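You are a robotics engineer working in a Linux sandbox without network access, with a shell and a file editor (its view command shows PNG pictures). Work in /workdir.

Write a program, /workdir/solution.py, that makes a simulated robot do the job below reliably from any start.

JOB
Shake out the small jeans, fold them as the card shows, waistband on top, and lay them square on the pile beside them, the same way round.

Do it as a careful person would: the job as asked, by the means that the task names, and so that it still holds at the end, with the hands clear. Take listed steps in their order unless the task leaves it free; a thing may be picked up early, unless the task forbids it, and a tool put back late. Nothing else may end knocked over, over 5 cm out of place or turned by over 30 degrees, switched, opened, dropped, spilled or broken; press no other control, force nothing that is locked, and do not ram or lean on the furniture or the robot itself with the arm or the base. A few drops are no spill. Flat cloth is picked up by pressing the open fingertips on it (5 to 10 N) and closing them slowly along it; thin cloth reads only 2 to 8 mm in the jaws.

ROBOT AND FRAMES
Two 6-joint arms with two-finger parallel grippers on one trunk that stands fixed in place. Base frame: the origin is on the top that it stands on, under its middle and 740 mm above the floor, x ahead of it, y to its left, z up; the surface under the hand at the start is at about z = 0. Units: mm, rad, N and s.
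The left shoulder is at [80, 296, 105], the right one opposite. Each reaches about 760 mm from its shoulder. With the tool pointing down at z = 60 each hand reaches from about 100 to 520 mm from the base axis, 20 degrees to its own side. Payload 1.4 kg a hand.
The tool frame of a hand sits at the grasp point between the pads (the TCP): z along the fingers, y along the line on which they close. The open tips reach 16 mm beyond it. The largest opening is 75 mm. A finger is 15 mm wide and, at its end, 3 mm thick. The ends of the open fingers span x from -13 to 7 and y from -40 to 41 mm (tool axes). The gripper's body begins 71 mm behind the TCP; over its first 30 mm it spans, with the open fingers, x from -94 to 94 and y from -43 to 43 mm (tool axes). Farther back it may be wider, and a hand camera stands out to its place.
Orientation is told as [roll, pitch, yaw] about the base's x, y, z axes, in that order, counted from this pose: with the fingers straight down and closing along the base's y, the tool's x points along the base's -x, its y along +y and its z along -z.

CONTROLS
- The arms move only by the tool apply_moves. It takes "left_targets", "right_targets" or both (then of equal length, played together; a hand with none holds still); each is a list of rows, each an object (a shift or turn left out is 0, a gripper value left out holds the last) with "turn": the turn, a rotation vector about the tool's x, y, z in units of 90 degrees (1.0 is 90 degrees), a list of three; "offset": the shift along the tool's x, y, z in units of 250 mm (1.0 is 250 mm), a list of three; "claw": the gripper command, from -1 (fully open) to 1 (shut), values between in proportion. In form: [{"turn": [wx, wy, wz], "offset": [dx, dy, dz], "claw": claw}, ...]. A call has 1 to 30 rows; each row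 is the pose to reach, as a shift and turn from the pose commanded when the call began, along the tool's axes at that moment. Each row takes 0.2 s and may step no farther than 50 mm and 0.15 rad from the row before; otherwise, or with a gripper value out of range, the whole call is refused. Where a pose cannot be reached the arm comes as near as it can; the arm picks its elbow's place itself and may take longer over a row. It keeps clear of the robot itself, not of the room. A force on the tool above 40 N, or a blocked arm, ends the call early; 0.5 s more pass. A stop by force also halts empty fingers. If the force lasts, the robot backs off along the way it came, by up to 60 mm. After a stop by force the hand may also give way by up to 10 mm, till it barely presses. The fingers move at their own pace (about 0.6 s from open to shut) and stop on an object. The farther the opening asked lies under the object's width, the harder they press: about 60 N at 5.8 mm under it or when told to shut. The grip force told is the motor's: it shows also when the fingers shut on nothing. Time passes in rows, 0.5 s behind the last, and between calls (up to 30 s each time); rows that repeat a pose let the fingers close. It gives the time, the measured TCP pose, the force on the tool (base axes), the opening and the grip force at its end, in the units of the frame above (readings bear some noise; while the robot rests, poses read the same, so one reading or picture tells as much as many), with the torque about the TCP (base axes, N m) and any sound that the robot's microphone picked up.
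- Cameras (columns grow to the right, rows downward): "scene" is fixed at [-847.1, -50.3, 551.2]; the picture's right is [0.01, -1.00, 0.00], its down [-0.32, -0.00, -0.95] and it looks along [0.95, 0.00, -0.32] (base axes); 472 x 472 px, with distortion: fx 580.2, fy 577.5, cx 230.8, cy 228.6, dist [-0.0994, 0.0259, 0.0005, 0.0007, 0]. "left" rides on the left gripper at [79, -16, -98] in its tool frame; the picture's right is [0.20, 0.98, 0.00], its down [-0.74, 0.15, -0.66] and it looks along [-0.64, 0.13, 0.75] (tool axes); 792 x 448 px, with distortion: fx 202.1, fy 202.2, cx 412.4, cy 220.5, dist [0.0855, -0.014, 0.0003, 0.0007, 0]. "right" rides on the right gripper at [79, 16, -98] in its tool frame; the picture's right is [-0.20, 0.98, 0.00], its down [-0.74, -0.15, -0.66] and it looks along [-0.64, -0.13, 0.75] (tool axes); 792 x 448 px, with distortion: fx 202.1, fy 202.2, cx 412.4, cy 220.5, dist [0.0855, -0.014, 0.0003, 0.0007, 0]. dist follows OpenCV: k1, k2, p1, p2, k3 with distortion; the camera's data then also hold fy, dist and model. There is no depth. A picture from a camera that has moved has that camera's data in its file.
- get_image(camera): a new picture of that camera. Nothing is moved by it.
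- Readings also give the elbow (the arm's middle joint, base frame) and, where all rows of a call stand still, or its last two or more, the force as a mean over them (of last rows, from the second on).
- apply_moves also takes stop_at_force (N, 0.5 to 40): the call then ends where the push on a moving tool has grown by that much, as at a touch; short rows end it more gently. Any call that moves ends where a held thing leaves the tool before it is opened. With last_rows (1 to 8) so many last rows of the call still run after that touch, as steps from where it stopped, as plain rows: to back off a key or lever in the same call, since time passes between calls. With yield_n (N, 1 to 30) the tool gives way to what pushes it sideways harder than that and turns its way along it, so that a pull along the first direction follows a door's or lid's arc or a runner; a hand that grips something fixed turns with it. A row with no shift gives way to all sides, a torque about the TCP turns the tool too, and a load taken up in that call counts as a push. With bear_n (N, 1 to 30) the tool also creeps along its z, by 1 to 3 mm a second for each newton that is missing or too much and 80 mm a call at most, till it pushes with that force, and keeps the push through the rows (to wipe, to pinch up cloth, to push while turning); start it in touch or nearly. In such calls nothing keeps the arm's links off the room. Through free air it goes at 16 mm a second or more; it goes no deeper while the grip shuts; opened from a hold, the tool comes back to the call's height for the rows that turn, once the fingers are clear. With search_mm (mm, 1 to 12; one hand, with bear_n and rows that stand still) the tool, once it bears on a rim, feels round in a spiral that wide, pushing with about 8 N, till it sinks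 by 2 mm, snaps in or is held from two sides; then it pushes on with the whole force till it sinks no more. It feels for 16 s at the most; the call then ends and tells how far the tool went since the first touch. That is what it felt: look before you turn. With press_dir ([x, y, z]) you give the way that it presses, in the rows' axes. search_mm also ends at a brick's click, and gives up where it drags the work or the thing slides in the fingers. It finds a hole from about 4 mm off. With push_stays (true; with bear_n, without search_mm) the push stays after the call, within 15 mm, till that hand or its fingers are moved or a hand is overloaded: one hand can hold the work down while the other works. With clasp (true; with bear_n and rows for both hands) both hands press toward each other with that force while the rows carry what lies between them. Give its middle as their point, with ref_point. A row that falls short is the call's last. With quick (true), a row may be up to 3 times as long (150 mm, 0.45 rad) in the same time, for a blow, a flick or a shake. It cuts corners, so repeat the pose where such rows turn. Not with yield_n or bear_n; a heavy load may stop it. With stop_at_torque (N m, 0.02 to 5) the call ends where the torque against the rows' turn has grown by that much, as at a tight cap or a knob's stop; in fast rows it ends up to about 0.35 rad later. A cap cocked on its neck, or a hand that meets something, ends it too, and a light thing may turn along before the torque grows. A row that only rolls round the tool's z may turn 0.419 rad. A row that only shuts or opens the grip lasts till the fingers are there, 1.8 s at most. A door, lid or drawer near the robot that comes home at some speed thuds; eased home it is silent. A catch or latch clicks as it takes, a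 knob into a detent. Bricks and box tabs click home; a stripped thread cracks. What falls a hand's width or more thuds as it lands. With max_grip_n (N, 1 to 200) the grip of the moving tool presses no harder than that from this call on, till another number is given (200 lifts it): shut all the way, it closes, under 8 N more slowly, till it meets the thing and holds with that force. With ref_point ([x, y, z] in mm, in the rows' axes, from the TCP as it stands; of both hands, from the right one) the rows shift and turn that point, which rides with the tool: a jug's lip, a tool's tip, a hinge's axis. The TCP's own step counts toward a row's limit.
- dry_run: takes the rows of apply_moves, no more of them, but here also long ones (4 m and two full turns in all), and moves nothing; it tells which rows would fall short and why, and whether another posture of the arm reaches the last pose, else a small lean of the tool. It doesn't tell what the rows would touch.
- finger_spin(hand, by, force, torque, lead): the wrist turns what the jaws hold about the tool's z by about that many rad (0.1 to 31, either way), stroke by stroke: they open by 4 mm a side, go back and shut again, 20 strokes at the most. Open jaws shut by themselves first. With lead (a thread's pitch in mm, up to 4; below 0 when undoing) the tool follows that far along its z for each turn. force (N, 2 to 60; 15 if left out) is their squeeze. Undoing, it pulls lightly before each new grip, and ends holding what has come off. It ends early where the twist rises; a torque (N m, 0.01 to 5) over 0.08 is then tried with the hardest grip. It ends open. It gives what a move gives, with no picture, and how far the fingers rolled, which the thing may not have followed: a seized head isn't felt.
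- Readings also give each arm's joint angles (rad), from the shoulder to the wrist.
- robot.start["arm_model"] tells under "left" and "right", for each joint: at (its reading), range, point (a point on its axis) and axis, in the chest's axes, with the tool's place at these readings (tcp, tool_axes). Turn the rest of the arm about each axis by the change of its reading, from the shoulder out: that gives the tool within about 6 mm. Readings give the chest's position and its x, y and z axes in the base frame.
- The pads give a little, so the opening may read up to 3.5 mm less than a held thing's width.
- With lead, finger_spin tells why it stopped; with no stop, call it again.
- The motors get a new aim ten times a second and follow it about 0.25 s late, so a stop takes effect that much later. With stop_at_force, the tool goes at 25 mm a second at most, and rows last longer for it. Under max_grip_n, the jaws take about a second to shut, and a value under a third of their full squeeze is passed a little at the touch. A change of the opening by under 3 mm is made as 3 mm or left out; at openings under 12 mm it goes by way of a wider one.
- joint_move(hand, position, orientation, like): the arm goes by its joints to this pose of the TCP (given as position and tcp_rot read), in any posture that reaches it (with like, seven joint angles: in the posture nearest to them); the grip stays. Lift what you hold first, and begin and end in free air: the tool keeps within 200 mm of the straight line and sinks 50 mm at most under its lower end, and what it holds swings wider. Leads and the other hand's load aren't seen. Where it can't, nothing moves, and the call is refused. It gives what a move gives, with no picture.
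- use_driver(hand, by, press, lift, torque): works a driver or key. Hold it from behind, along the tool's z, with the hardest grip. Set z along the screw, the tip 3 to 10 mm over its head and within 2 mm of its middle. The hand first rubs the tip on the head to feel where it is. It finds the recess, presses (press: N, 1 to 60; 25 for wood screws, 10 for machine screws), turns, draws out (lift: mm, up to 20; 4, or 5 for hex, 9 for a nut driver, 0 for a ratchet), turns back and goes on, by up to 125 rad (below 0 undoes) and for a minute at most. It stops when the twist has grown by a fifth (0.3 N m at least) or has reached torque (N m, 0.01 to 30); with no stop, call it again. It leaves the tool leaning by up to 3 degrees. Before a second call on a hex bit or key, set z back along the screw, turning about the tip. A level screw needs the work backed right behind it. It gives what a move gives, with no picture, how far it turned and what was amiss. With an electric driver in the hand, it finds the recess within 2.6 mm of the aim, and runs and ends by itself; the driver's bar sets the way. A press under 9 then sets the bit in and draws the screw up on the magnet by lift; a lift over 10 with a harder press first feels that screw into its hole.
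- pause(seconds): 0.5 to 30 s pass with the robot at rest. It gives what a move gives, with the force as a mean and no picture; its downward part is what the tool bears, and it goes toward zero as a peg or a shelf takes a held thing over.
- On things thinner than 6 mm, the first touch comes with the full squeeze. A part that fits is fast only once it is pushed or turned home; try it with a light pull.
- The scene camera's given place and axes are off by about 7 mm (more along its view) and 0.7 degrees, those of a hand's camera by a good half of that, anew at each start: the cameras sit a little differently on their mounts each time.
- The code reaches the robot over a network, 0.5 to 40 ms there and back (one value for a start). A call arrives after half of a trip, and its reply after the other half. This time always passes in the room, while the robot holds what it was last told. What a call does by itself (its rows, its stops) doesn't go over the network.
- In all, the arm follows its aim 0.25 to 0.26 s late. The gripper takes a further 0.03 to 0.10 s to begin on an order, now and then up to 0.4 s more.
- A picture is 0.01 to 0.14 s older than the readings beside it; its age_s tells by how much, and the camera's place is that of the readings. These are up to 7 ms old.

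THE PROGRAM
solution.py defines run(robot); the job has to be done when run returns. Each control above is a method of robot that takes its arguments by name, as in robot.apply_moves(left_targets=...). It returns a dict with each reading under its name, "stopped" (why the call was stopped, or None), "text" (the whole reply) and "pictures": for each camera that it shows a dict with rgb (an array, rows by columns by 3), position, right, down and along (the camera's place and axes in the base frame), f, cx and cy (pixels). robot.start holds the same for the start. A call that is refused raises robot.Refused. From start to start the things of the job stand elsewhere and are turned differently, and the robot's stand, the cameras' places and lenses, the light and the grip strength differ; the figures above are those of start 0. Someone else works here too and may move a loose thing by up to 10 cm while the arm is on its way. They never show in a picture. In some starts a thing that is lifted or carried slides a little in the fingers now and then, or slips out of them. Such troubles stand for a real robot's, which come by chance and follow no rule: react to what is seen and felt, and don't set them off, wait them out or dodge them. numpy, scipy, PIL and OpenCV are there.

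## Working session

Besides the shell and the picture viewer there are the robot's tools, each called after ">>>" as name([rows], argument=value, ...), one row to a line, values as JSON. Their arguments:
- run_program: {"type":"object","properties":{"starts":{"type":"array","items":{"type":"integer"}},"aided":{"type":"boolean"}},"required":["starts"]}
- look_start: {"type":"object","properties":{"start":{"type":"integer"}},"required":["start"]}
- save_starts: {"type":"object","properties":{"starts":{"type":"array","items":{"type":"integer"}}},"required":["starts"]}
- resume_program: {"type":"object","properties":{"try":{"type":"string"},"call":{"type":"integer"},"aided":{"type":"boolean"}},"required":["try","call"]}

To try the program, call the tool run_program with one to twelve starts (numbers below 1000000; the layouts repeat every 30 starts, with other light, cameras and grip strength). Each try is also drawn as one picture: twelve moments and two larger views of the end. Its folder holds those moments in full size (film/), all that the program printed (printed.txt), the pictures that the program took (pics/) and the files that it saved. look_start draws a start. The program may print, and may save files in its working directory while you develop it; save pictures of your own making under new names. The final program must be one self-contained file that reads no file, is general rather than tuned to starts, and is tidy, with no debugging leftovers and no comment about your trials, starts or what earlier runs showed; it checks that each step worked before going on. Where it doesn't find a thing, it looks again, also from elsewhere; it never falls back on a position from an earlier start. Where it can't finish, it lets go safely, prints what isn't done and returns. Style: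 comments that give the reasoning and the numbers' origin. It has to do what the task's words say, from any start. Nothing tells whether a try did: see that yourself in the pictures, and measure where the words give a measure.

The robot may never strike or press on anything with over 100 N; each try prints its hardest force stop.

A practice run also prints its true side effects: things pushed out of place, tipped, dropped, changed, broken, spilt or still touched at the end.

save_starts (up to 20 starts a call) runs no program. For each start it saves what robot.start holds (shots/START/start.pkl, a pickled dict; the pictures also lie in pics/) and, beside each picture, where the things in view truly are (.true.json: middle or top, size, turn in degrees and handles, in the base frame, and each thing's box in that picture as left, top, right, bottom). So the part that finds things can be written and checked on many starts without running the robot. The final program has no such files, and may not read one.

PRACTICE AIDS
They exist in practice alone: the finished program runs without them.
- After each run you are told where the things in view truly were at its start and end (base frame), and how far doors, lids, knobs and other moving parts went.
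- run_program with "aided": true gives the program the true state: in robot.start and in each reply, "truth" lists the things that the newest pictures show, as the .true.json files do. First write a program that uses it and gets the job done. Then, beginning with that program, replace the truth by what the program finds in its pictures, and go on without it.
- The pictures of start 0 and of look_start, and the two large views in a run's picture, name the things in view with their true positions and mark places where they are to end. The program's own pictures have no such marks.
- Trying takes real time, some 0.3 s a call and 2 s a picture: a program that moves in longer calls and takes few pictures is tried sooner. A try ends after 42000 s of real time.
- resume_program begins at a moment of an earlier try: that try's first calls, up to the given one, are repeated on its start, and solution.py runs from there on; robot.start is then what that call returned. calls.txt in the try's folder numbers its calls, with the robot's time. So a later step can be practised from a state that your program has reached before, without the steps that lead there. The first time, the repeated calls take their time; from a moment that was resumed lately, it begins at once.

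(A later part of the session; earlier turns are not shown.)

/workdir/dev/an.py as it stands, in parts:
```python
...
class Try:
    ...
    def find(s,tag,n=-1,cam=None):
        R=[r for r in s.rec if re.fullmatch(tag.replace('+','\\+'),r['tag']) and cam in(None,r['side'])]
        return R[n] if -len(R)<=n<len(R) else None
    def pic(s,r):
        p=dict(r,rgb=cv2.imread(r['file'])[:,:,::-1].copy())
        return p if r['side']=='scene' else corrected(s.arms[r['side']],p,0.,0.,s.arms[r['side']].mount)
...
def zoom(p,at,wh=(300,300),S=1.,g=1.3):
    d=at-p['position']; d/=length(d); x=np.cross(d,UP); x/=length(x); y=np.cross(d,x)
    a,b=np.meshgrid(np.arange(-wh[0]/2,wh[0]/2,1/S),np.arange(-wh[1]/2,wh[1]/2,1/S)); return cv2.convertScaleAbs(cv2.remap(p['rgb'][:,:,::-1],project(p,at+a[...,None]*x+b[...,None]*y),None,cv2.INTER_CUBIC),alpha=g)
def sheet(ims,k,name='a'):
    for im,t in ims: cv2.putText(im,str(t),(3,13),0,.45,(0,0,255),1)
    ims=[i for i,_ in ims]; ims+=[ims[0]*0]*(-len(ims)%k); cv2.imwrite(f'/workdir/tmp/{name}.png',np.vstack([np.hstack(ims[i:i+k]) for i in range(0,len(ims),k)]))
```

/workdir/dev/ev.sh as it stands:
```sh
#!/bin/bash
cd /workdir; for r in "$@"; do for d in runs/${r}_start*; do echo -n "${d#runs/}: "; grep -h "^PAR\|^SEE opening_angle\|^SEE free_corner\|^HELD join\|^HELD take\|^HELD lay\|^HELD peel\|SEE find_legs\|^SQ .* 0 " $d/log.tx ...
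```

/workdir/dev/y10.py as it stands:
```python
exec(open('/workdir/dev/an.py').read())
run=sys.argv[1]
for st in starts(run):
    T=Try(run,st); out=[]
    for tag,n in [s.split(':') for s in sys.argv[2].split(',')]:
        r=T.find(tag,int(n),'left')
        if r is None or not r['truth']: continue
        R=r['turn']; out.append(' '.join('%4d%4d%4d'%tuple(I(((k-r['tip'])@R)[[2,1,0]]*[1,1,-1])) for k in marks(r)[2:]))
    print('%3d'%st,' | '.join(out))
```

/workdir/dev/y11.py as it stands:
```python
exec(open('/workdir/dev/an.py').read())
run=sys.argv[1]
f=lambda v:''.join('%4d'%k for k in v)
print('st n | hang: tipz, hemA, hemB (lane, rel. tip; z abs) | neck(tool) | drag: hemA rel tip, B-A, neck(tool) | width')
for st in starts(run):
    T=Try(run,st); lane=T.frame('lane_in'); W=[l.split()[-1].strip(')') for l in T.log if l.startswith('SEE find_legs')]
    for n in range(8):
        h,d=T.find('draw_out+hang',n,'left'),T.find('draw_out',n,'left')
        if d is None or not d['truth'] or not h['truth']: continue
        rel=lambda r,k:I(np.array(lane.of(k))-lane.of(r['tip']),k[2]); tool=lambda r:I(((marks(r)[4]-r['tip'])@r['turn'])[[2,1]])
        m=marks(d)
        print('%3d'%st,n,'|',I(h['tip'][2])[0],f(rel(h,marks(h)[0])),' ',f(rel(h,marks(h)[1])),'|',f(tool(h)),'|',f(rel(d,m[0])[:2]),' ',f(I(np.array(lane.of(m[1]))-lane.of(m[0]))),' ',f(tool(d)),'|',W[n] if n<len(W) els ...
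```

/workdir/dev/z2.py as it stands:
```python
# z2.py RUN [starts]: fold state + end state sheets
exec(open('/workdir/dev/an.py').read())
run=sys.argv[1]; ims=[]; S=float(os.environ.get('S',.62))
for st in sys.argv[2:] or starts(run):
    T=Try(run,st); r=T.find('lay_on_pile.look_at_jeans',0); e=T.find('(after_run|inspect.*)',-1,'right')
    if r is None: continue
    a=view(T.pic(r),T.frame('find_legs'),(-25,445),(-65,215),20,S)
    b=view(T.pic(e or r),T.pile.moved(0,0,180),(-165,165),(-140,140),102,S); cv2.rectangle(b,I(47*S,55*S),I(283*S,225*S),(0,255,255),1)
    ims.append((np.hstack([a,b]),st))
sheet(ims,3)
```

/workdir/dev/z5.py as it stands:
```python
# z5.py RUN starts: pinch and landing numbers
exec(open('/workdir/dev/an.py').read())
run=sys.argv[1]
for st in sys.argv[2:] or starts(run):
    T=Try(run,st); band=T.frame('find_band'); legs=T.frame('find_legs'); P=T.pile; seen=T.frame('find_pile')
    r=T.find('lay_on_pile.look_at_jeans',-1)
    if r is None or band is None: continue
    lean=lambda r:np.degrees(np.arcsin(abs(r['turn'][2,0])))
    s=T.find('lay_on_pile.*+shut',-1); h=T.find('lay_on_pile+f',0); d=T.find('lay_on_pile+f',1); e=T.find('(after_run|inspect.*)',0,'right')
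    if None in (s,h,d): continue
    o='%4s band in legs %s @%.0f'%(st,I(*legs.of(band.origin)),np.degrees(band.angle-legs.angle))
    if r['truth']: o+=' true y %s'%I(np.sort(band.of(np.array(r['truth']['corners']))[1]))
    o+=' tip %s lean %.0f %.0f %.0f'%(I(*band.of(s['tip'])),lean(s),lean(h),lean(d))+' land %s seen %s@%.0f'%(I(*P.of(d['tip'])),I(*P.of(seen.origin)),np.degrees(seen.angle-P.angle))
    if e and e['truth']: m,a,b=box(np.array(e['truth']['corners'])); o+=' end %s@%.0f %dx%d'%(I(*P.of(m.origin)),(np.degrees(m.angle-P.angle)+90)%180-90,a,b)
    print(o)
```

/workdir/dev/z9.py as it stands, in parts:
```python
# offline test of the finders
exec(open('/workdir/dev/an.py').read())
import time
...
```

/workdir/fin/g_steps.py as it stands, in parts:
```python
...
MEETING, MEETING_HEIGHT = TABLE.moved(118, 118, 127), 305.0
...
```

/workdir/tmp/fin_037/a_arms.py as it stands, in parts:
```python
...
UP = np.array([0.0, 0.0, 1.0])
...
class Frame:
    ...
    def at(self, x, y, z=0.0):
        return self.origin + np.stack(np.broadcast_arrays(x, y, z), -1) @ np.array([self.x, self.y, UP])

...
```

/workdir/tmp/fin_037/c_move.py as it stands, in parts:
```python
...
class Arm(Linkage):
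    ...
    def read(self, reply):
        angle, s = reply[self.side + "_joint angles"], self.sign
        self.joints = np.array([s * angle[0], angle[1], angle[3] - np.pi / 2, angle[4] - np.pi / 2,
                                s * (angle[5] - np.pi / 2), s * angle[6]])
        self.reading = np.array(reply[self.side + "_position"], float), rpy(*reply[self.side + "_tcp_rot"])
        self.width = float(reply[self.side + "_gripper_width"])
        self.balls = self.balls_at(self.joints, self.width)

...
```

>>> run_program(starts=[27,32,83,105,134,153,200,210,261,282,305,352], aided=true)

```text
start 27: the program ran to its end; ended at 176 s after 134 calls; force stops 0; side effects: none; picture: runs/038_start27/film.png
truly, at the start (base frame, mm): small jeans middle [196.0, -109.0, 19.0], its own corners (two of the hem, then the upper outer ends) [[179.0, -400.0, 10.0], [289.0, -143.0, 5.0], [277.0, -147.0, 8.0], [190.0, -67.0, 2.0]], the middle of its top edge [274.0, -51.0, 3.0], 39% lying open; folded small jeans middle [494.0, -481.0, 64.0], turned -45.0 degrees; folded small jeans middle [484.0, -484.0, 39.0], turned -44.0 degrees; folded small jeans middle [495.0, -481.0, 13.0], turned -46.0 degrees; jeans folding card middle [436.0, 13.0, 133.0], turned -57.0 degrees
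truly, at the end (base frame, mm): small jeans middle [277.0, -255.0, 18.0], its own corners (two of the hem, then the upper outer ends) [[253.0, -83.0, 8.0], [167.0, -52.0, 29.0], [494.0, -342.0, 2.0], [370.0, -312.0, 5.0]], the middle of its top edge [423.0, -324.0, 2.0], 41% lying open; folded small jeans middle [494.0, -481.0, 64.0], turned -45.0 degrees; folded small jeans middle [484.0, -484.0, 39.0], turned -44.0 degrees; jeans folding card middle [436.0, 13.0, 133.0], turned -57.0 degrees; folded small jeans middle [495.0, -481.0, 13.0], turned -46.0 degrees
Not done: the jeans are not folded, nor laid square on the pile; the jeans slipped out of the hand.

start 32: the program ran to its end; ended at 233 s after 176 calls; force stops 0; side effects: none; picture: runs/038_start32/film.png
truly, at the start (base frame, mm): small jeans middle [198.0, -84.0, 19.0], its own corners (two of the hem, then the upper outer ends) [[123.0, -365.0, 10.0], [282.0, -135.0, 5.0], [270.0, -137.0, 8.0], [200.0, -41.0, 2.0]], the middle of its top edge [286.0, -42.0, 3.0], 39% lying open; folded small jeans middle [494.0, -481.0, 64.0], turned -45.0 degrees; folded small jeans middle [484.0, -484.0, 39.0], turned -44.0 degrees; folded small jeans middle [495.0, -481.0, 13.0], turned -46.0 degrees; jeans folding card middle [465.0, 30.0, 133.0], turned -46.0 degrees
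truly, at the end (base frame, mm): small jeans middle [325.0, -329.0, 21.0], its own corners (two of the hem, then the upper outer ends) [[341.0, -154.0, 11.0], [382.0, -222.0, 2.0], [228.0, -462.0, 5.0], [328.0, -358.0, 23.0]], the middle of its top edge [274.0, -362.0, 38.0], 29% lying open; folded small jeans middle [494.0, -481.0, 64.0], turned -45.0 degrees; folded small jeans middle [484.0, -484.0, 39.0], turned -44.0 degrees; jeans folding card middle [465.0, 30.0, 133.0], turned -46.0 degrees; folded small jeans middle [495.0, -481.0, 13.0], turned -46.0 degrees
Not done: the jeans are not folded, nor laid square on the pile; the folded jeans could not be gripped.

start 83: the program ran to its end; ended at 218 s after 156 calls; force stops 0; side effects: none; picture: runs/038_start83/film.png
truly, at the start (base frame, mm): small jeans middle [217.0, -116.0, 19.0], its own corners (two of the hem, then the upper outer ends) [[184.0, -405.0, 10.0], [308.0, -154.0, 5.0], [296.0, -157.0, 8.0], [213.0, -73.0, 2.0]], the middle of its top edge [298.0, -62.0, 3.0], 39% lying open; folded small jeans middle [494.0, -481.0, 64.0], turned -45.0 degrees; folded small jeans middle [484.0, -484.0, 39.0], turned -44.0 degrees; jeans folding card middle [556.0, -111.0, 133.0], turned -32.0 degrees; folded small jeans middle [495.0, -481.0, 13.0], turned -46.0 degrees
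truly, at the end (base frame, mm): small jeans middle [513.0, -476.0, 98.0], its own corners (two of the hem, then the upper outer ends) [[458.0, -494.0, 79.0], [471.0, -487.0, 83.0], [539.0, -370.0, 133.0], [538.0, -380.0, 108.0]], the middle of its top edge [629.0, -431.0, 117.0], 20% lying open; folded small jeans middle [494.0, -481.0, 64.0], turned -45.0 degrees; folded small jeans middle [484.0, -484.0, 39.0], turned -44.0 degrees; folded small jeans middle [495.0, -481.0, 13.0], turned -46.0 degrees
the jeans stick out from the pile by 22 mm

start 105: the program ran to its end; ended at 218 s after 157 calls; force stops 0; side effects: none; picture: runs/038_start105/film.png
truly, at the start (base frame, mm): small jeans middle [214.0, -73.0, 19.0], its own corners (two of the hem, then the upper outer ends) [[195.0, -364.0, 10.0], [306.0, -107.0, 5.0], [295.0, -111.0, 8.0], [208.0, -31.0, 2.0]], the middle of its top edge [292.0, -16.0, 3.0], 39% lying open; folded small jeans middle [494.0, -481.0, 64.0], turned -45.0 degrees; folded small jeans middle [484.0, -484.0, 39.0], turned -44.0 degrees; folded small jeans middle [495.0, -481.0, 13.0], turned -46.0 degrees; jeans folding card middle [425.0, 17.0, 133.0], turned -55.0 degrees
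truly, at the end (base frame, mm): small jeans middle [502.0, -470.0, 98.0], its own corners (two of the hem, then the upper outer ends) [[407.0, -480.0, 79.0], [417.0, -491.0, 81.0], [551.0, -366.0, 128.0], [570.0, -406.0, 109.0]], the middle of its top edge [632.0, -424.0, 85.0], 21% lying open; folded small jeans middle [494.0, -481.0, 64.0], turned -45.0 degrees; folded small jeans middle [484.0, -484.0, 39.0], turned -44.0 degrees; folded small jeans middle [495.0, -481.0, 13.0], turned -46.0 degrees; jeans folding card middle [434.0, 24.0, 133.0], turned -55.0 degrees
the jeans stick out from the pile by 23 mm

start 134: the program ran to its end; ended at 221 s after 161 calls; force stops 0; side effects: none; picture: runs/038_start134/film.png
truly, at the start (base frame, mm): small jeans middle [220.0, -109.0, 19.0], its own corners (two of the hem, then the upper outer ends) [[117.0, -382.0, 10.0], [299.0, -169.0, 5.0], [286.0, -169.0, 8.0], [226.0, -67.0, 2.0]], the middle of its top edge [311.0, -77.0, 3.0], 39% lying open; folded small jeans middle [494.0, -481.0, 64.0], turned -45.0 degrees; folded small jeans middle [484.0, -484.0, 39.0], turned -44.0 degrees; folded small jeans middle [495.0, -481.0, 13.0], turned -46.0 degrees; jeans folding card middle [475.0, -13.0, 133.0], turned -44.0 degrees
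truly, at the end (base frame, mm): small jeans middle [501.0, -478.0, 92.0], its own corners (two of the hem, then the upper outer ends) [[448.0, -452.0, 79.0], [452.0, -453.0, 85.0], [557.0, -379.0, 118.0], [533.0, -386.0, 104.0]], the middle of its top edge [627.0, -443.0, 87.0], 23% lying open; folded small jeans middle [494.0, -481.0, 64.0], turned -45.0 degrees; folded small jeans middle [484.0, -484.0, 39.0], turned -44.0 degrees; folded small jeans middle [495.0, -481.0, 13.0], turned -46.0 degrees; jeans folding card middle [475.0, -13.0, 133.0], turned -44.0 degrees

start 153: the program ran to its end; ended at 210 s after 156 calls; force stops 0; side effects: none; picture: runs/038_start153/film.png
truly, at the start (base frame, mm): small jeans middle [235.0, -140.0, 19.0], its own corners (two of the hem, then the upper outer ends) [[274.0, -428.0, 10.0], [332.0, -155.0, 5.0], [322.0, -161.0, 8.0], [221.0, -99.0, 2.0]], the middle of its top edge [300.0, -68.0, 3.0], 39% lying open; folded small jeans middle [494.0, -481.0, 64.0], turned -45.0 degrees; folded small jeans middle [484.0, -484.0, 39.0], turned -44.0 degrees; folded small jeans middle [495.0, -481.0, 13.0], turned -46.0 degrees; jeans folding card middle [386.0, 21.0, 133.0], turned -43.0 degrees
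truly, at the end (base frame, mm): small jeans middle [520.0, -486.0, 93.0], its own corners (two of the hem, then the upper outer ends) [[452.0, -499.0, 88.0], [458.0, -485.0, 89.0], [549.0, -382.0, 117.0], [550.0, -385.0, 105.0]], the middle of its top edge [635.0, -428.0, 98.0], 23% lying open; folded small jeans middle [494.0, -481.0, 64.0], turned -45.0 degrees; folded small jeans middle [484.0, -484.0, 39.0], turned -44.0 degrees; folded small jeans middle [495.0, -481.0, 13.0], turned -46.0 degrees; jeans folding card middle [394.0, 30.0, 133.0], turned -41.0 degrees
the jeans stick out from the pile by 30 mm

start 200: the program ran to its end; ended at 216 s after 155 calls; force stops 0; side effects: none; picture: runs/038_start200/film.png
truly, at the start (base frame, mm): small jeans middle [297.0, -219.0, 19.0], its own corners (two of the hem, then the upper outer ends) [[271.0, -509.0, 10.0], [389.0, -256.0, 5.0], [377.0, -259.0, 8.0], [292.0, -177.0, 2.0]], the middle of its top edge [377.0, -164.0, 3.0], 39% lying open; jeans folding card middle [536.0, -94.0, 133.0], turned -43.0 degrees; folded small jeans middle [529.0, -516.0, 64.0], turned -45.0 degrees; folded small jeans middle [520.0, -519.0, 39.0], turned -44.0 degrees; folded small jeans middle [531.0, -516.0, 13.0], turned -46.0 degrees
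truly, at the end (base frame, mm): small jeans middle [545.0, -515.0, 98.0], its own corners (two of the hem, then the upper outer ends) [[477.0, -542.0, 83.0], [512.0, -537.0, 82.0], [590.0, -416.0, 127.0], [583.0, -418.0, 114.0]], the middle of its top edge [664.0, -478.0, 104.0], 20% lying open; folded small jeans middle [529.0, -516.0, 64.0], turned -45.0 degrees; folded small jeans middle [520.0, -519.0, 39.0], turned -44.0 degrees; folded small jeans middle [531.0, -516.0, 13.0], turned -46.0 degrees

start 210: the program ran to its end; ended at 245 s after 189 calls; force stops 0; side effects: none; picture: runs/038_start210/film.png
truly, at the start (base frame, mm): small jeans middle [211.0, -97.0, 19.0], its own corners (two of the hem, then the upper outer ends) [[241.0, -387.0, 9.0], [308.0, -116.0, 5.0], [297.0, -121.0, 8.0], [198.0, -57.0, 2.0]], the middle of its top edge [279.0, -27.0, 3.0], 39% lying open; folded small jeans middle [459.0, -445.0, 64.0], turned -45.0 degrees; folded small jeans middle [449.0, -448.0, 39.0], turned -44.0 degrees; folded small jeans middle [460.0, -445.0, 13.0], turned -46.0 degrees; jeans folding card middle [509.0, -61.0, 133.0], turned -51.0 degrees
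truly, at the end (base frame, mm): small jeans middle [255.0, -212.0, 17.0], its own corners (two of the hem, then the upper outer ends) [[121.0, -9.0, 11.0], [99.0, -47.0, 16.0], [188.0, -198.0, 43.0], [227.0, -184.0, 10.0]], the middle of its top edge [284.0, -142.0, 25.0], 33% lying open; folded small jeans middle [459.0, -445.0, 64.0], turned -45.0 degrees; folded small jeans middle [449.0, -448.0, 39.0], turned -44.0 degrees; folded small jeans middle [460.0, -445.0, 13.0], turned -46.0 degrees; jeans folding card middle [509.0, -61.0, 133.0], turned -51.0 degrees
Not done: the jeans are not folded, nor laid square on the pile; the folded jeans could not be gripped.

start 261: the program ran to its end; ended at 227 s after 162 calls; force stops 0; side effects: none; picture: runs/038_start261/film.png
truly, at the start (base frame, mm): small jeans middle [201.0, -65.0, 19.0], its own corners (two of the hem, then the upper outer ends) [[181.0, -355.0, 9.0], [293.0, -100.0, 5.0], [282.0, -103.0, 8.0], [196.0, -22.0, 2.0]], the middle of its top edge [280.0, -8.0, 4.0], 39% lying open; folded small jeans middle [494.0, -481.0, 64.0], turned -45.0 degrees; jeans folding card middle [505.0, -97.0, 133.0], turned -45.0 degrees; folded small jeans middle [484.0, -484.0, 39.0], turned -44.0 degrees; folded small jeans middle [495.0, -481.0, 13.0], turned -46.0 degrees
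truly, at the end (base frame, mm): small jeans middle [502.0, -478.0, 99.0], its own corners (two of the hem, then the upper outer ends) [[460.0, -491.0, 79.0], [443.0, -473.0, 78.0], [549.0, -385.0, 135.0], [541.0, -393.0, 118.0]], the middle of its top edge [626.0, -451.0, 98.0], 21% lying open; folded small jeans middle [494.0, -481.0, 64.0], turned -45.0 degrees; folded small jeans middle [484.0, -484.0, 39.0], turned -44.0 degrees; folded small jeans middle [495.0, -481.0, 13.0], turned -46.0 degrees

start 282: the program ran to its end; ended at 236 s after 171 calls; force stops 0; side effects: none; picture: runs/038_start282/film.png
truly, at the start (base frame, mm): small jeans middle [217.0, -128.0, 19.0], its own corners (two of the hem, then the upper outer ends) [[225.0, -419.0, 10.0], [312.0, -153.0, 5.0], [301.0, -158.0, 8.0], [207.0, -86.0, 2.0]], the middle of its top edge [290.0, -63.0, 3.0], 39% lying open; folded small jeans middle [529.0, -516.0, 64.0], turned -45.0 degrees; folded small jeans middle [520.0, -519.0, 39.0], turned -44.0 degrees; folded small jeans middle [531.0, -516.0, 13.0], turned -46.0 degrees; jeans folding card middle [578.0, -46.0, 133.0], turned -45.0 degrees
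truly, at the end (base frame, mm): small jeans middle [559.0, -518.0, 100.0], its own corners (two of the hem, then the upper outer ends) [[512.0, -555.0, 78.0], [519.0, -541.0, 82.0], [590.0, -403.0, 125.0], [604.0, -437.0, 115.0]], the middle of its top edge [670.0, -487.0, 113.0], 20% lying open; folded small jeans middle [529.0, -516.0, 64.0], turned -45.0 degrees; folded small jeans middle [520.0, -519.0, 39.0], turned -44.0 degrees; folded small jeans middle [531.0, -516.0, 13.0], turned -46.0 degrees
the jeans stick out from the pile by 15 mm

start 305: the program ran to its end; ended at 227 s after 168 calls; force stops 0; side effects: none; picture: runs/038_start305/film.png
truly, at the start (base frame, mm): small jeans middle [214.0, -103.0, 19.0], its own corners (two of the hem, then the upper outer ends) [[251.0, -392.0, 10.0], [312.0, -119.0, 5.0], [301.0, -125.0, 8.0], [200.0, -63.0, 2.0]], the middle of its top edge [280.0, -31.0, 3.0], 39% lying open; folded small jeans middle [494.0, -481.0, 64.0], turned -45.0 degrees; folded small jeans middle [484.0, -484.0, 39.0], turned -44.0 degrees; folded small jeans middle [495.0, -481.0, 13.0], turned -46.0 degrees; jeans folding card middle [491.0, -3.0, 133.0], turned -49.0 degrees
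truly, at the end (base frame, mm): small jeans middle [493.0, -485.0, 96.0], its own corners (two of the hem, then the upper outer ends) [[429.0, -483.0, 79.0], [397.0, -486.0, 79.0], [533.0, -381.0, 126.0], [534.0, -395.0, 107.0]], the middle of its top edge [614.0, -460.0, 112.0], 20% lying open; folded small jeans middle [494.0, -481.0, 64.0], turned -45.0 degrees; folded small jeans middle [484.0, -484.0, 39.0], turned -44.0 degrees; folded small jeans middle [495.0, -481.0, 13.0], turned -46.0 degrees; jeans folding card middle [491.0, -3.0, 133.0], turned -49.0 degrees

start 352: the program ran to its end; ended at 268 s after 199 calls; force stops 0; side effects: none; picture: runs/038_start352/film.png
truly, at the start (base frame, mm): small jeans middle [228.0, -111.0, 19.0], its own corners (two of the hem, then the upper outer ends) [[234.0, -402.0, 10.0], [323.0, -138.0, 5.0], [312.0, -142.0, 8.0], [219.0, -70.0, 2.0]], the middle of its top edge [301.0, -47.0, 3.0], 39% lying open; folded small jeans middle [494.0, -481.0, 64.0], turned -45.0 degrees; folded small jeans middle [484.0, -484.0, 39.0], turned -44.0 degrees; jeans folding card middle [532.0, -91.0, 133.0], turned -49.0 degrees; folded small jeans middle [495.0, -481.0, 13.0], turned -46.0 degrees
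truly, at the end (base frame, mm): small jeans middle [519.0, -478.0, 98.0], its own corners (two of the hem, then the upper outer ends) [[488.0, -474.0, 84.0], [484.0, -490.0, 79.0], [551.0, -371.0, 124.0], [571.0, -426.0, 103.0]], the middle of its top edge [634.0, -444.0, 109.0], 20% lying open; folded small jeans middle [494.0, -481.0, 64.0], turned -45.0 degrees; folded small jeans middle [484.0, -484.0, 39.0], turned -44.0 degrees; folded small jeans middle [495.0, -481.0, 13.0], turned -46.0 degrees
the jeans stick out from the pile by 18 mm
```

```bash
cd /workdir; dev/ev.sh 038; python3 dev/z5.py 038; python3 dev/y11.py 038;  python3 dev/y10.py 038 "grip_flat+f:0,grip_flat+sq:0,grip_flat+sq:1,grip_flat+sq:3,draw_out+f:0"; python3 dev/z2.py 038
```

```text
038_start105: PAR deep True p 5.4 T 3.8 a 86.1  [465, 44] J 7.7 L 7.0 R 6.7 PAR Q 1 legs (F[171, 65]@-26 136) PAR Q 0 legs (F[80, 49]@-18 140) P 12.2 
038_start134: PAR deep True p 5.0 T 4.0 a 89.1  [505, 28] J 6.3 L 4.6 R 4.6 PAR Q 0 legs (F[96, 124]@-9 114) PAR Q 1 legs (F[183, 118]@-8 119) P 12.2 
038_start153: PAR deep True p 8.4 T 3.6 a 90.8  [462, 34] J 6.2 L 6.8 R 7.2 PAR Q 1 legs (F[183, 102]@-30 120) PAR Q 0 legs (F[93, 79]@-22 129) P 13.0 
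038_start200: PAR deep False p 8.7 T 4.0 a 93.1  [511, 52] J 4.7 L 6.5 R 6.5 PAR Q 0 legs (F[74, 59]@-12 132) PAR Q 1 legs (F[158, 76]@-18 134) P 11.8 
038_start210: PAR deep True p 4.9 T 2.9 a 94.1  [448, 30] J 7.1 L 5.6 R 6.2 PAR Q 1 legs (F[149, 72]@-35 147) PAR Q 0 legs (F[83, 28]@-19 150) P 6.6 P 7.1 P 7.1 
038_start261: PAR deep False p 6.0 T 3.0 a 84  [441, 9] J 8.8 L 6.5 R 6.5 PAR Q 0 legs (F[93, 42]@-15 133) PAR Q 1 legs (F[173, 82]@-30 137) P 11.5 
038_start27: PAR deep True p 6.2 T 2.7 a 93.8  [470, 42] J 7.4 L 7.0 R 23.0 PAR Q 0 legs (F[-16, 39]@-20 165) PAR Q 1 
038_start282: PAR deep True p 4.9 T 3.0 a 104  [495, 40] J 7.3 L 6.5 R 6.8 PAR Q 1 legs (F[193, 100]@-28 147) PAR Q 0 legs (F[99, 59]@-12 152) PAR Q 1 legs (F[183, 96]@-28 153) P 10.6 
038_start305: PAR deep False p 4.7 T 3.1 a 102  [464, 33] J 5.3 L 5.6 R 4.7 PAR Q 0 legs (F[119, 56]@-7 175) PAR Q 1 legs (F[196, 83]@-16 154) PAR Q 0 legs (F[120, 65]@-9 143) P 12.1 
038_start32: PAR deep True p 5.4 T 2.9 a 89.8  [471, 35] J 7.4 L 5.8 R 20.5 PAR Q 1 legs (None inf) PAR Q 0 legs (None inf) PAR Q 1 legs (F[86, -4]@17 155) 
038_start352: PAR deep True p 5.2 T 3.2 a 91.8  [462, 35] J 8.0 L 5.6 R 7.2 PAR Q 1 legs (F[164, 43]@-21 165) PAR Q 0 legs (F[88, 23]@-13 162) PAR Q 1 legs (F[175, 61]@-25 157) PAR Q 0 legs (F[89, 26]@-13 161) PAR Q 1 legs (F[171, 71]@-26 153) P 13.6 
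038_start83: PAR deep False p 5.5 T 4.8 a 95  [486, 31] J 6.6 L 6.4 R 7.7 PAR Q 0 legs (F[86, 53]@-20 136) PAR Q 1 legs (F[164, 70]@-28 140) P 11.7 
  83 band in legs [196, 78] @367 true y [-64, -40, 61, 85] tip [14, -3] lean 19 41 27 land [100, -1] seen [1, -3]@0 end [1, -4]@7 243x149
 105 band in legs [204, 75] @360 true y [-62, -61, 42, 92] tip [15, 0] lean 19 40 25 land [95, -1] seen [1, -3]@0 end [8, 16]@7 238x178
 134 band in legs [170, 72] @360 true y [-89, -64, 38, 85] tip [15, 1] lean 39 44 26 land [106, -2] seen [-2, -2]@0 end [-1, -2]@1 243x173
 153 band in legs [191, 83] @359 true y [-93, -77, 28, 92] tip [14, -2] lean 19 44 26 land [97, -1] seen [-2, -1]@0 end [16, -29]@10 230x172
 200 band in legs [216, 66] @367 true y [-79, -31, 72, 73] tip [15, 1] lean 33 48 27 land [100, -2] seen [-6, -2]@0 end [0, 0]@3 236x149
 261 band in legs [192, 78] @361 true y [-80, -70, 68, 69] tip [14, -2] lean 20 41 28 land [86, -1] seen [-6, -4]@0 end [-2, -4]@-1 235x152
 282 band in legs [201, 67] @376 true y [-74, -6, 64, 125] tip [15, -3] lean 29 47 28 land [97, -4] seen [-4, -3]@-1 end [10, -15]@-6 229x150
 305 band in legs [194, 74] @359 true y [-87, -79, 57, 73] tip [12, 1] lean 34 43 24 land [87, 2] seen [-9, 1]@0 end [-11, 1]@0 230x152
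 352 band in legs [189, 64] @370 true y [-78, -29, 77, 112] tip [17, 4] lean 20 40 29 land [99, -3] seen [0, -4]@0 end [12, -15]@2 234x133
st n | hang: tipz, hemA, hemB (lane, rel. tip; z abs) | neck(tool) | drag: hemA rel tip, B-A, neck(tool) | width
 27 0 | 643  -49  12   8    -75 -94  42 | -100  98 | -517 -20     58 -82    -38  55 | 165
 32 0 | 636  -56   7  39    -39 -77  42 |   63  29 | -372  14      6 -32     56  -7 | inf
 32 1 | 645   54   3   8    -69 -40  57 | -124  69 | -446   5    -16   9   -123  41 | inf
 32 2 | 644   16 -64   8    -86 -56  57 | -104  75 | -465 -55     19  45    -82  24 | 155
 83 0 | 644   17 -55  60     58 -26  64 |   53  52 | -432 -55     27  18     66 -14 | 136
 83 1 | 641    0 -60  55     42 -34  57 |   57  47 | -363 -33     38   8     67 -10 | 140
105 0 | 640    5 -55  46     46 -18  54 |   56  44 | -354 -41     28  14     63 -16 | 136
105 1 | 647   30 -64  56     68 -32  62 |   58  41 | -439 -66     24  15     64  -7 | 140
134 0 | 641    9  -5  65     38  -1  75 |   20  80 | -422 -18     43  -1     32  57 | 114
134 1 | 640  -12 -15  63     16 -16  70 |   21  81 | -336 -17     31  -8     29  60 | 119
153 0 | 638  -15  -5  59     52 -39  68 |   45  37 | -338   2     39 -35     54   4 | 120
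153 1 | 643  -37  -7  64     44 -40  70 |   46  37 | -431 -42     36  -9     55   2 | 129
200 0 | 642   26 -68  53     69 -42  63 |   23  78 | -446 -80     36  24     50  54 | 132
200 1 | 644    1 -75  55     58 -52  63 |   20  79 | -366 -56     38  22     48  55 | 134
210 0 | 640   36 -21  55     24 -64  64 |   61  19 | -302 -23     10 -40     57 -11 | 147
210 1 | 642   18 -32  56     10 -68  67 |   61  18 | -380 -62     17 -43     58 -16 | 150
261 0 | 639  -19 -36  56     20 -56  68 |   46  54 | -424 -47     28 -21     68   9 | 133
261 1 | 641  -25 -36  58     16 -57  62 |   47  56 | -343   5     10 -40     66  17 | 137
282 0 | 638  -10 -56  54     54 -19  59 |   46  40 | -344 -41     39  13     59  -7 | 147
282 1 | 643  -15 -72  61     43 -24  62 |   47  38 | -435 -87     18  41     60   3 | 152
282 2 | 643  -19 -69  60     31 -22  61 |   48  39 | -353 -44     41  29     60  -7 | 153
305 0 | 641   46   2  70     46 -59  67 |   26  68 | -399 -29     15 -69     47  53 | 175
305 1 | 644   20 -24  71     36 -67  68 |   27  69 | -318 -17     -1 -51     44  56 | 154
305 2 | 641    9 -33  68     23 -63  65 |   26  69 | -398 -47      5 -37     46  54 | 143
352 0 | 641   34 -16  49     26 -73  67 |   60  14 | -341 -31     17 -56     56 -14 | 165
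352 1 | 641   17 -26  50      4 -70  65 |   60  12 | -419 -62     19 -44     55 -18 | 162
352 2 | 642   25 -25  52     14 -75  67 |   60  12 | -327 -22     13 -46     55 -17 | 157
352 3 | 643   19 -26  52      8 -72  67 |   61  12 | -419 -59     19 -43     55 -20 | 161
352 4 | 643   24 -23  52     11 -73  67 |   62  11 | -336 -25     17 -37     56 -18 | 153
 27   -4  -2   4    0   0   1   19 -78 -58 |   -3  -2   3    0   0   0   74 -58 -62 |   -4 -11   0    7  19  12  104 -17 -34 |  -15   0  16    4   6  11   36  23 -82 |  -56  11 -43 -107 201-171 -101 101-109
 32  -11  -5  10    4  -1   7   72 -55 -49 |  -11  -5  10    4   0   6   81 -54 -54 |   -8 -15   8   15  15  15  107 -19 -25 |  -38  -9  61    7  15  46   65  -8  -3 |  -33   2  63    7  25  53   66  19   2
 83   -5  -6  14    7  -3  10   46 -76 -48 |   -4  -7  13    7  -3  10   65 -62 -51 |   -1  -8  11   12  13  13   96 -22 -30 |  -31  -3  57    2  20  39   63 -36  11 |  -30  14  69    3  35  50   53  53  36
105   -2  -5   8   -6  -1   8   52 -72 -50 |   -1  -4   8   -5  -1   8   71 -64 -58 |   -3 -13  -2    3  13   9  107 -21 -35 |  -42   3  56   -2  27  35   59 -29  18 |  -45  21  72   -5  44  50   59  39  46
134   -7  -3   9   -7   0   8   34 -77 -23 |   -8  -3   9   -8   0   7   72 -68 -14 |  -11 -14   3  -12   1   5   94 -32   8 |  -50   3  62  -50   9  60   35 -48  47 |  -52  14  77  -51  21  73   15  82  58
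153   -8  -2   9   -1   0   5   19 -74 -60 |   -8  -1   9   -1   0   6   49 -44 -59 |   -4 -12   5    4   1  10   80 -17 -37 |  -43   4  63  -28  11  60   44 -25  15 |  -46  13  74  -28  21  70   46  34  32
200    5   0   2   10   4   2   51 -68 -60 |    6   0   2   11   4   3   70 -57 -62 |    5  -2   0   11   9   4  103 -17 -35 |  -22   0  47  -16   9  44   68 -29   7 |  -24  10  57  -15  20  52   23  78  26
210   -4  -7  14    8  -3  11   44 -77 -54 |   -3  -6  15    9  -3  11   74 -58 -58 |    0  -8  14   25  22  13  107 -17 -31 |  -41  -3  69   11  19  41   59 -22  17 |  -39  11  78   13  30  49   61  20  32
261   -6  -2   9   -3   1  -2   13 -76 -59 |   -5  -2   9   -2   1  -2   45 -54 -57 |   -4  -5   8    2  11   7   73 -24 -38 |  -29   1  59  -22  12  51   61 -24  12 |  -34  13  71  -24  22  62   49  52  32
282   -9  -1  10   18   2   5   74 -49 -48 |   -9  -1  10   17  -2   4   74 -53 -55 |   -8  -8  10   28  16  13  103 -15 -29 |  -50   2  67   -1  28  47   56 -21  22 |  -54  12  79   -5  38  56   48  36  41
305  -11   7  12    9  13   9   61 -53 -46 |  -10   8  12   10  13   9   79 -41 -50 |  -11  -9  15    7  11  18  100  -7 -21 |  -38   3  64  -18  16  64   63 -22  23 |  -49   7  77  -30  20  76   28  69  42
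352    0 -10   8   -2  -7  -2   21 -86 -57 |    0  -9   9   -1  -6  -2   70 -59 -68 |    5  -6   7    9  23   5  103 -14 -41 |  -41  -5  61    3  15  26   57 -20  11 |  -41  16  74    5  33  38   60  14  27
```

View /workdir/tmp/a.png

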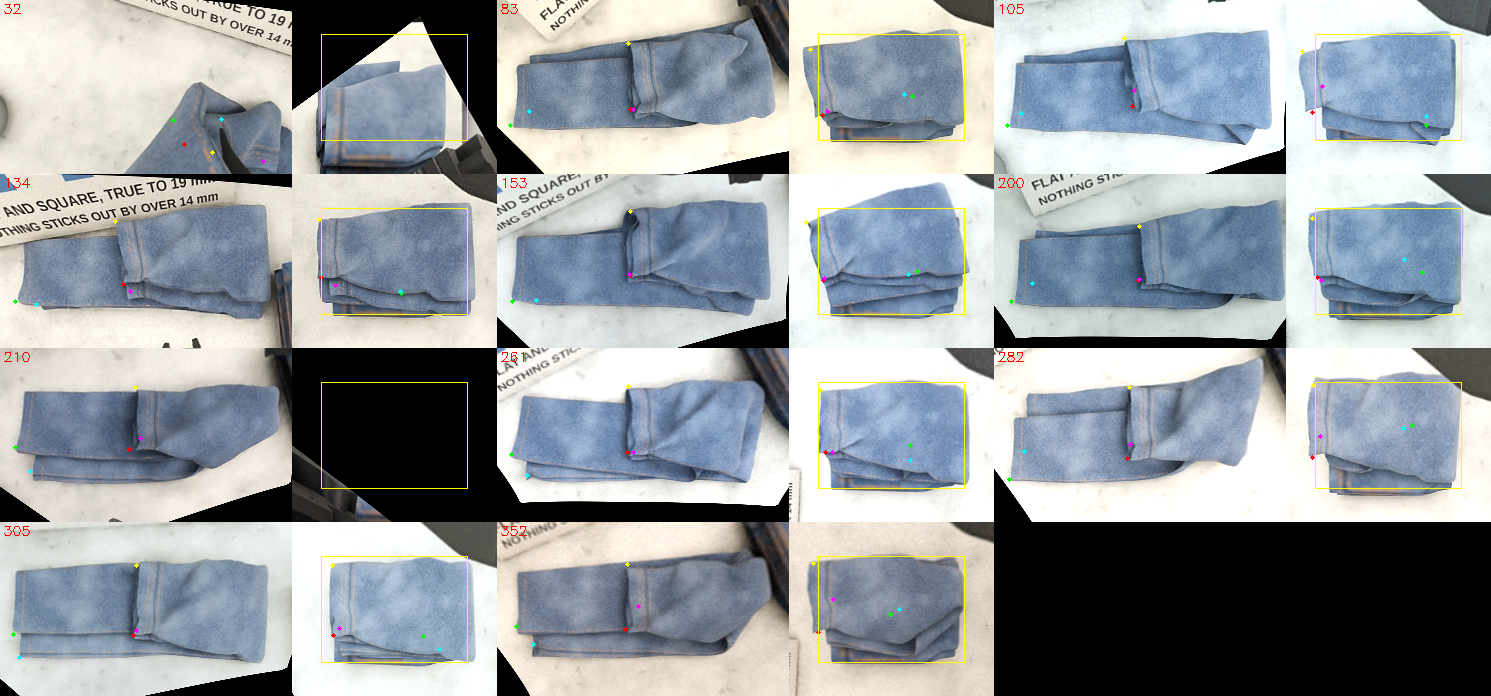

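```bash
cd /workdir; cat > dev/z3.py <<'E'
exec(open('/workdir/dev/an.py').read())
ims=[]; W=int(os.environ.get('W',215))
for a in sys.argv[1:]:
    T=Try(*a.split('/')); band=MEETING
    R=lambda tag,n:cv2.convertScaleAbs(cv2.imread(T.find(tag,n,'right')['file'])[::-1,::-1][:,150:598],alpha=1.5)
    ims.append((R('grip_flat+sq',1),a+' open'))
    for tag,n in (('f',1),('sq',1),('f',2),('sq',2),('f',3)):
        r=T.find('grip_flat+'+tag,n,'left'); ims.append((zoom(T.pic(r),band.at(30,0,230),(240,240),W/240,1.6),f'L {tag}{n}'))
    r=T.find('draw_out+hang',0,'left'); ims.append((zoom(T.pic(r),r['tip']-200*UP,(600,600),W/600),'hang'))
sheet([(cv2.resize(i,(W,W)),t) for i,t in ims],7)
E
python3 dev/z3.py 038/352 038/105 038/83 038/134 037/352
```

```text
(no output)
```

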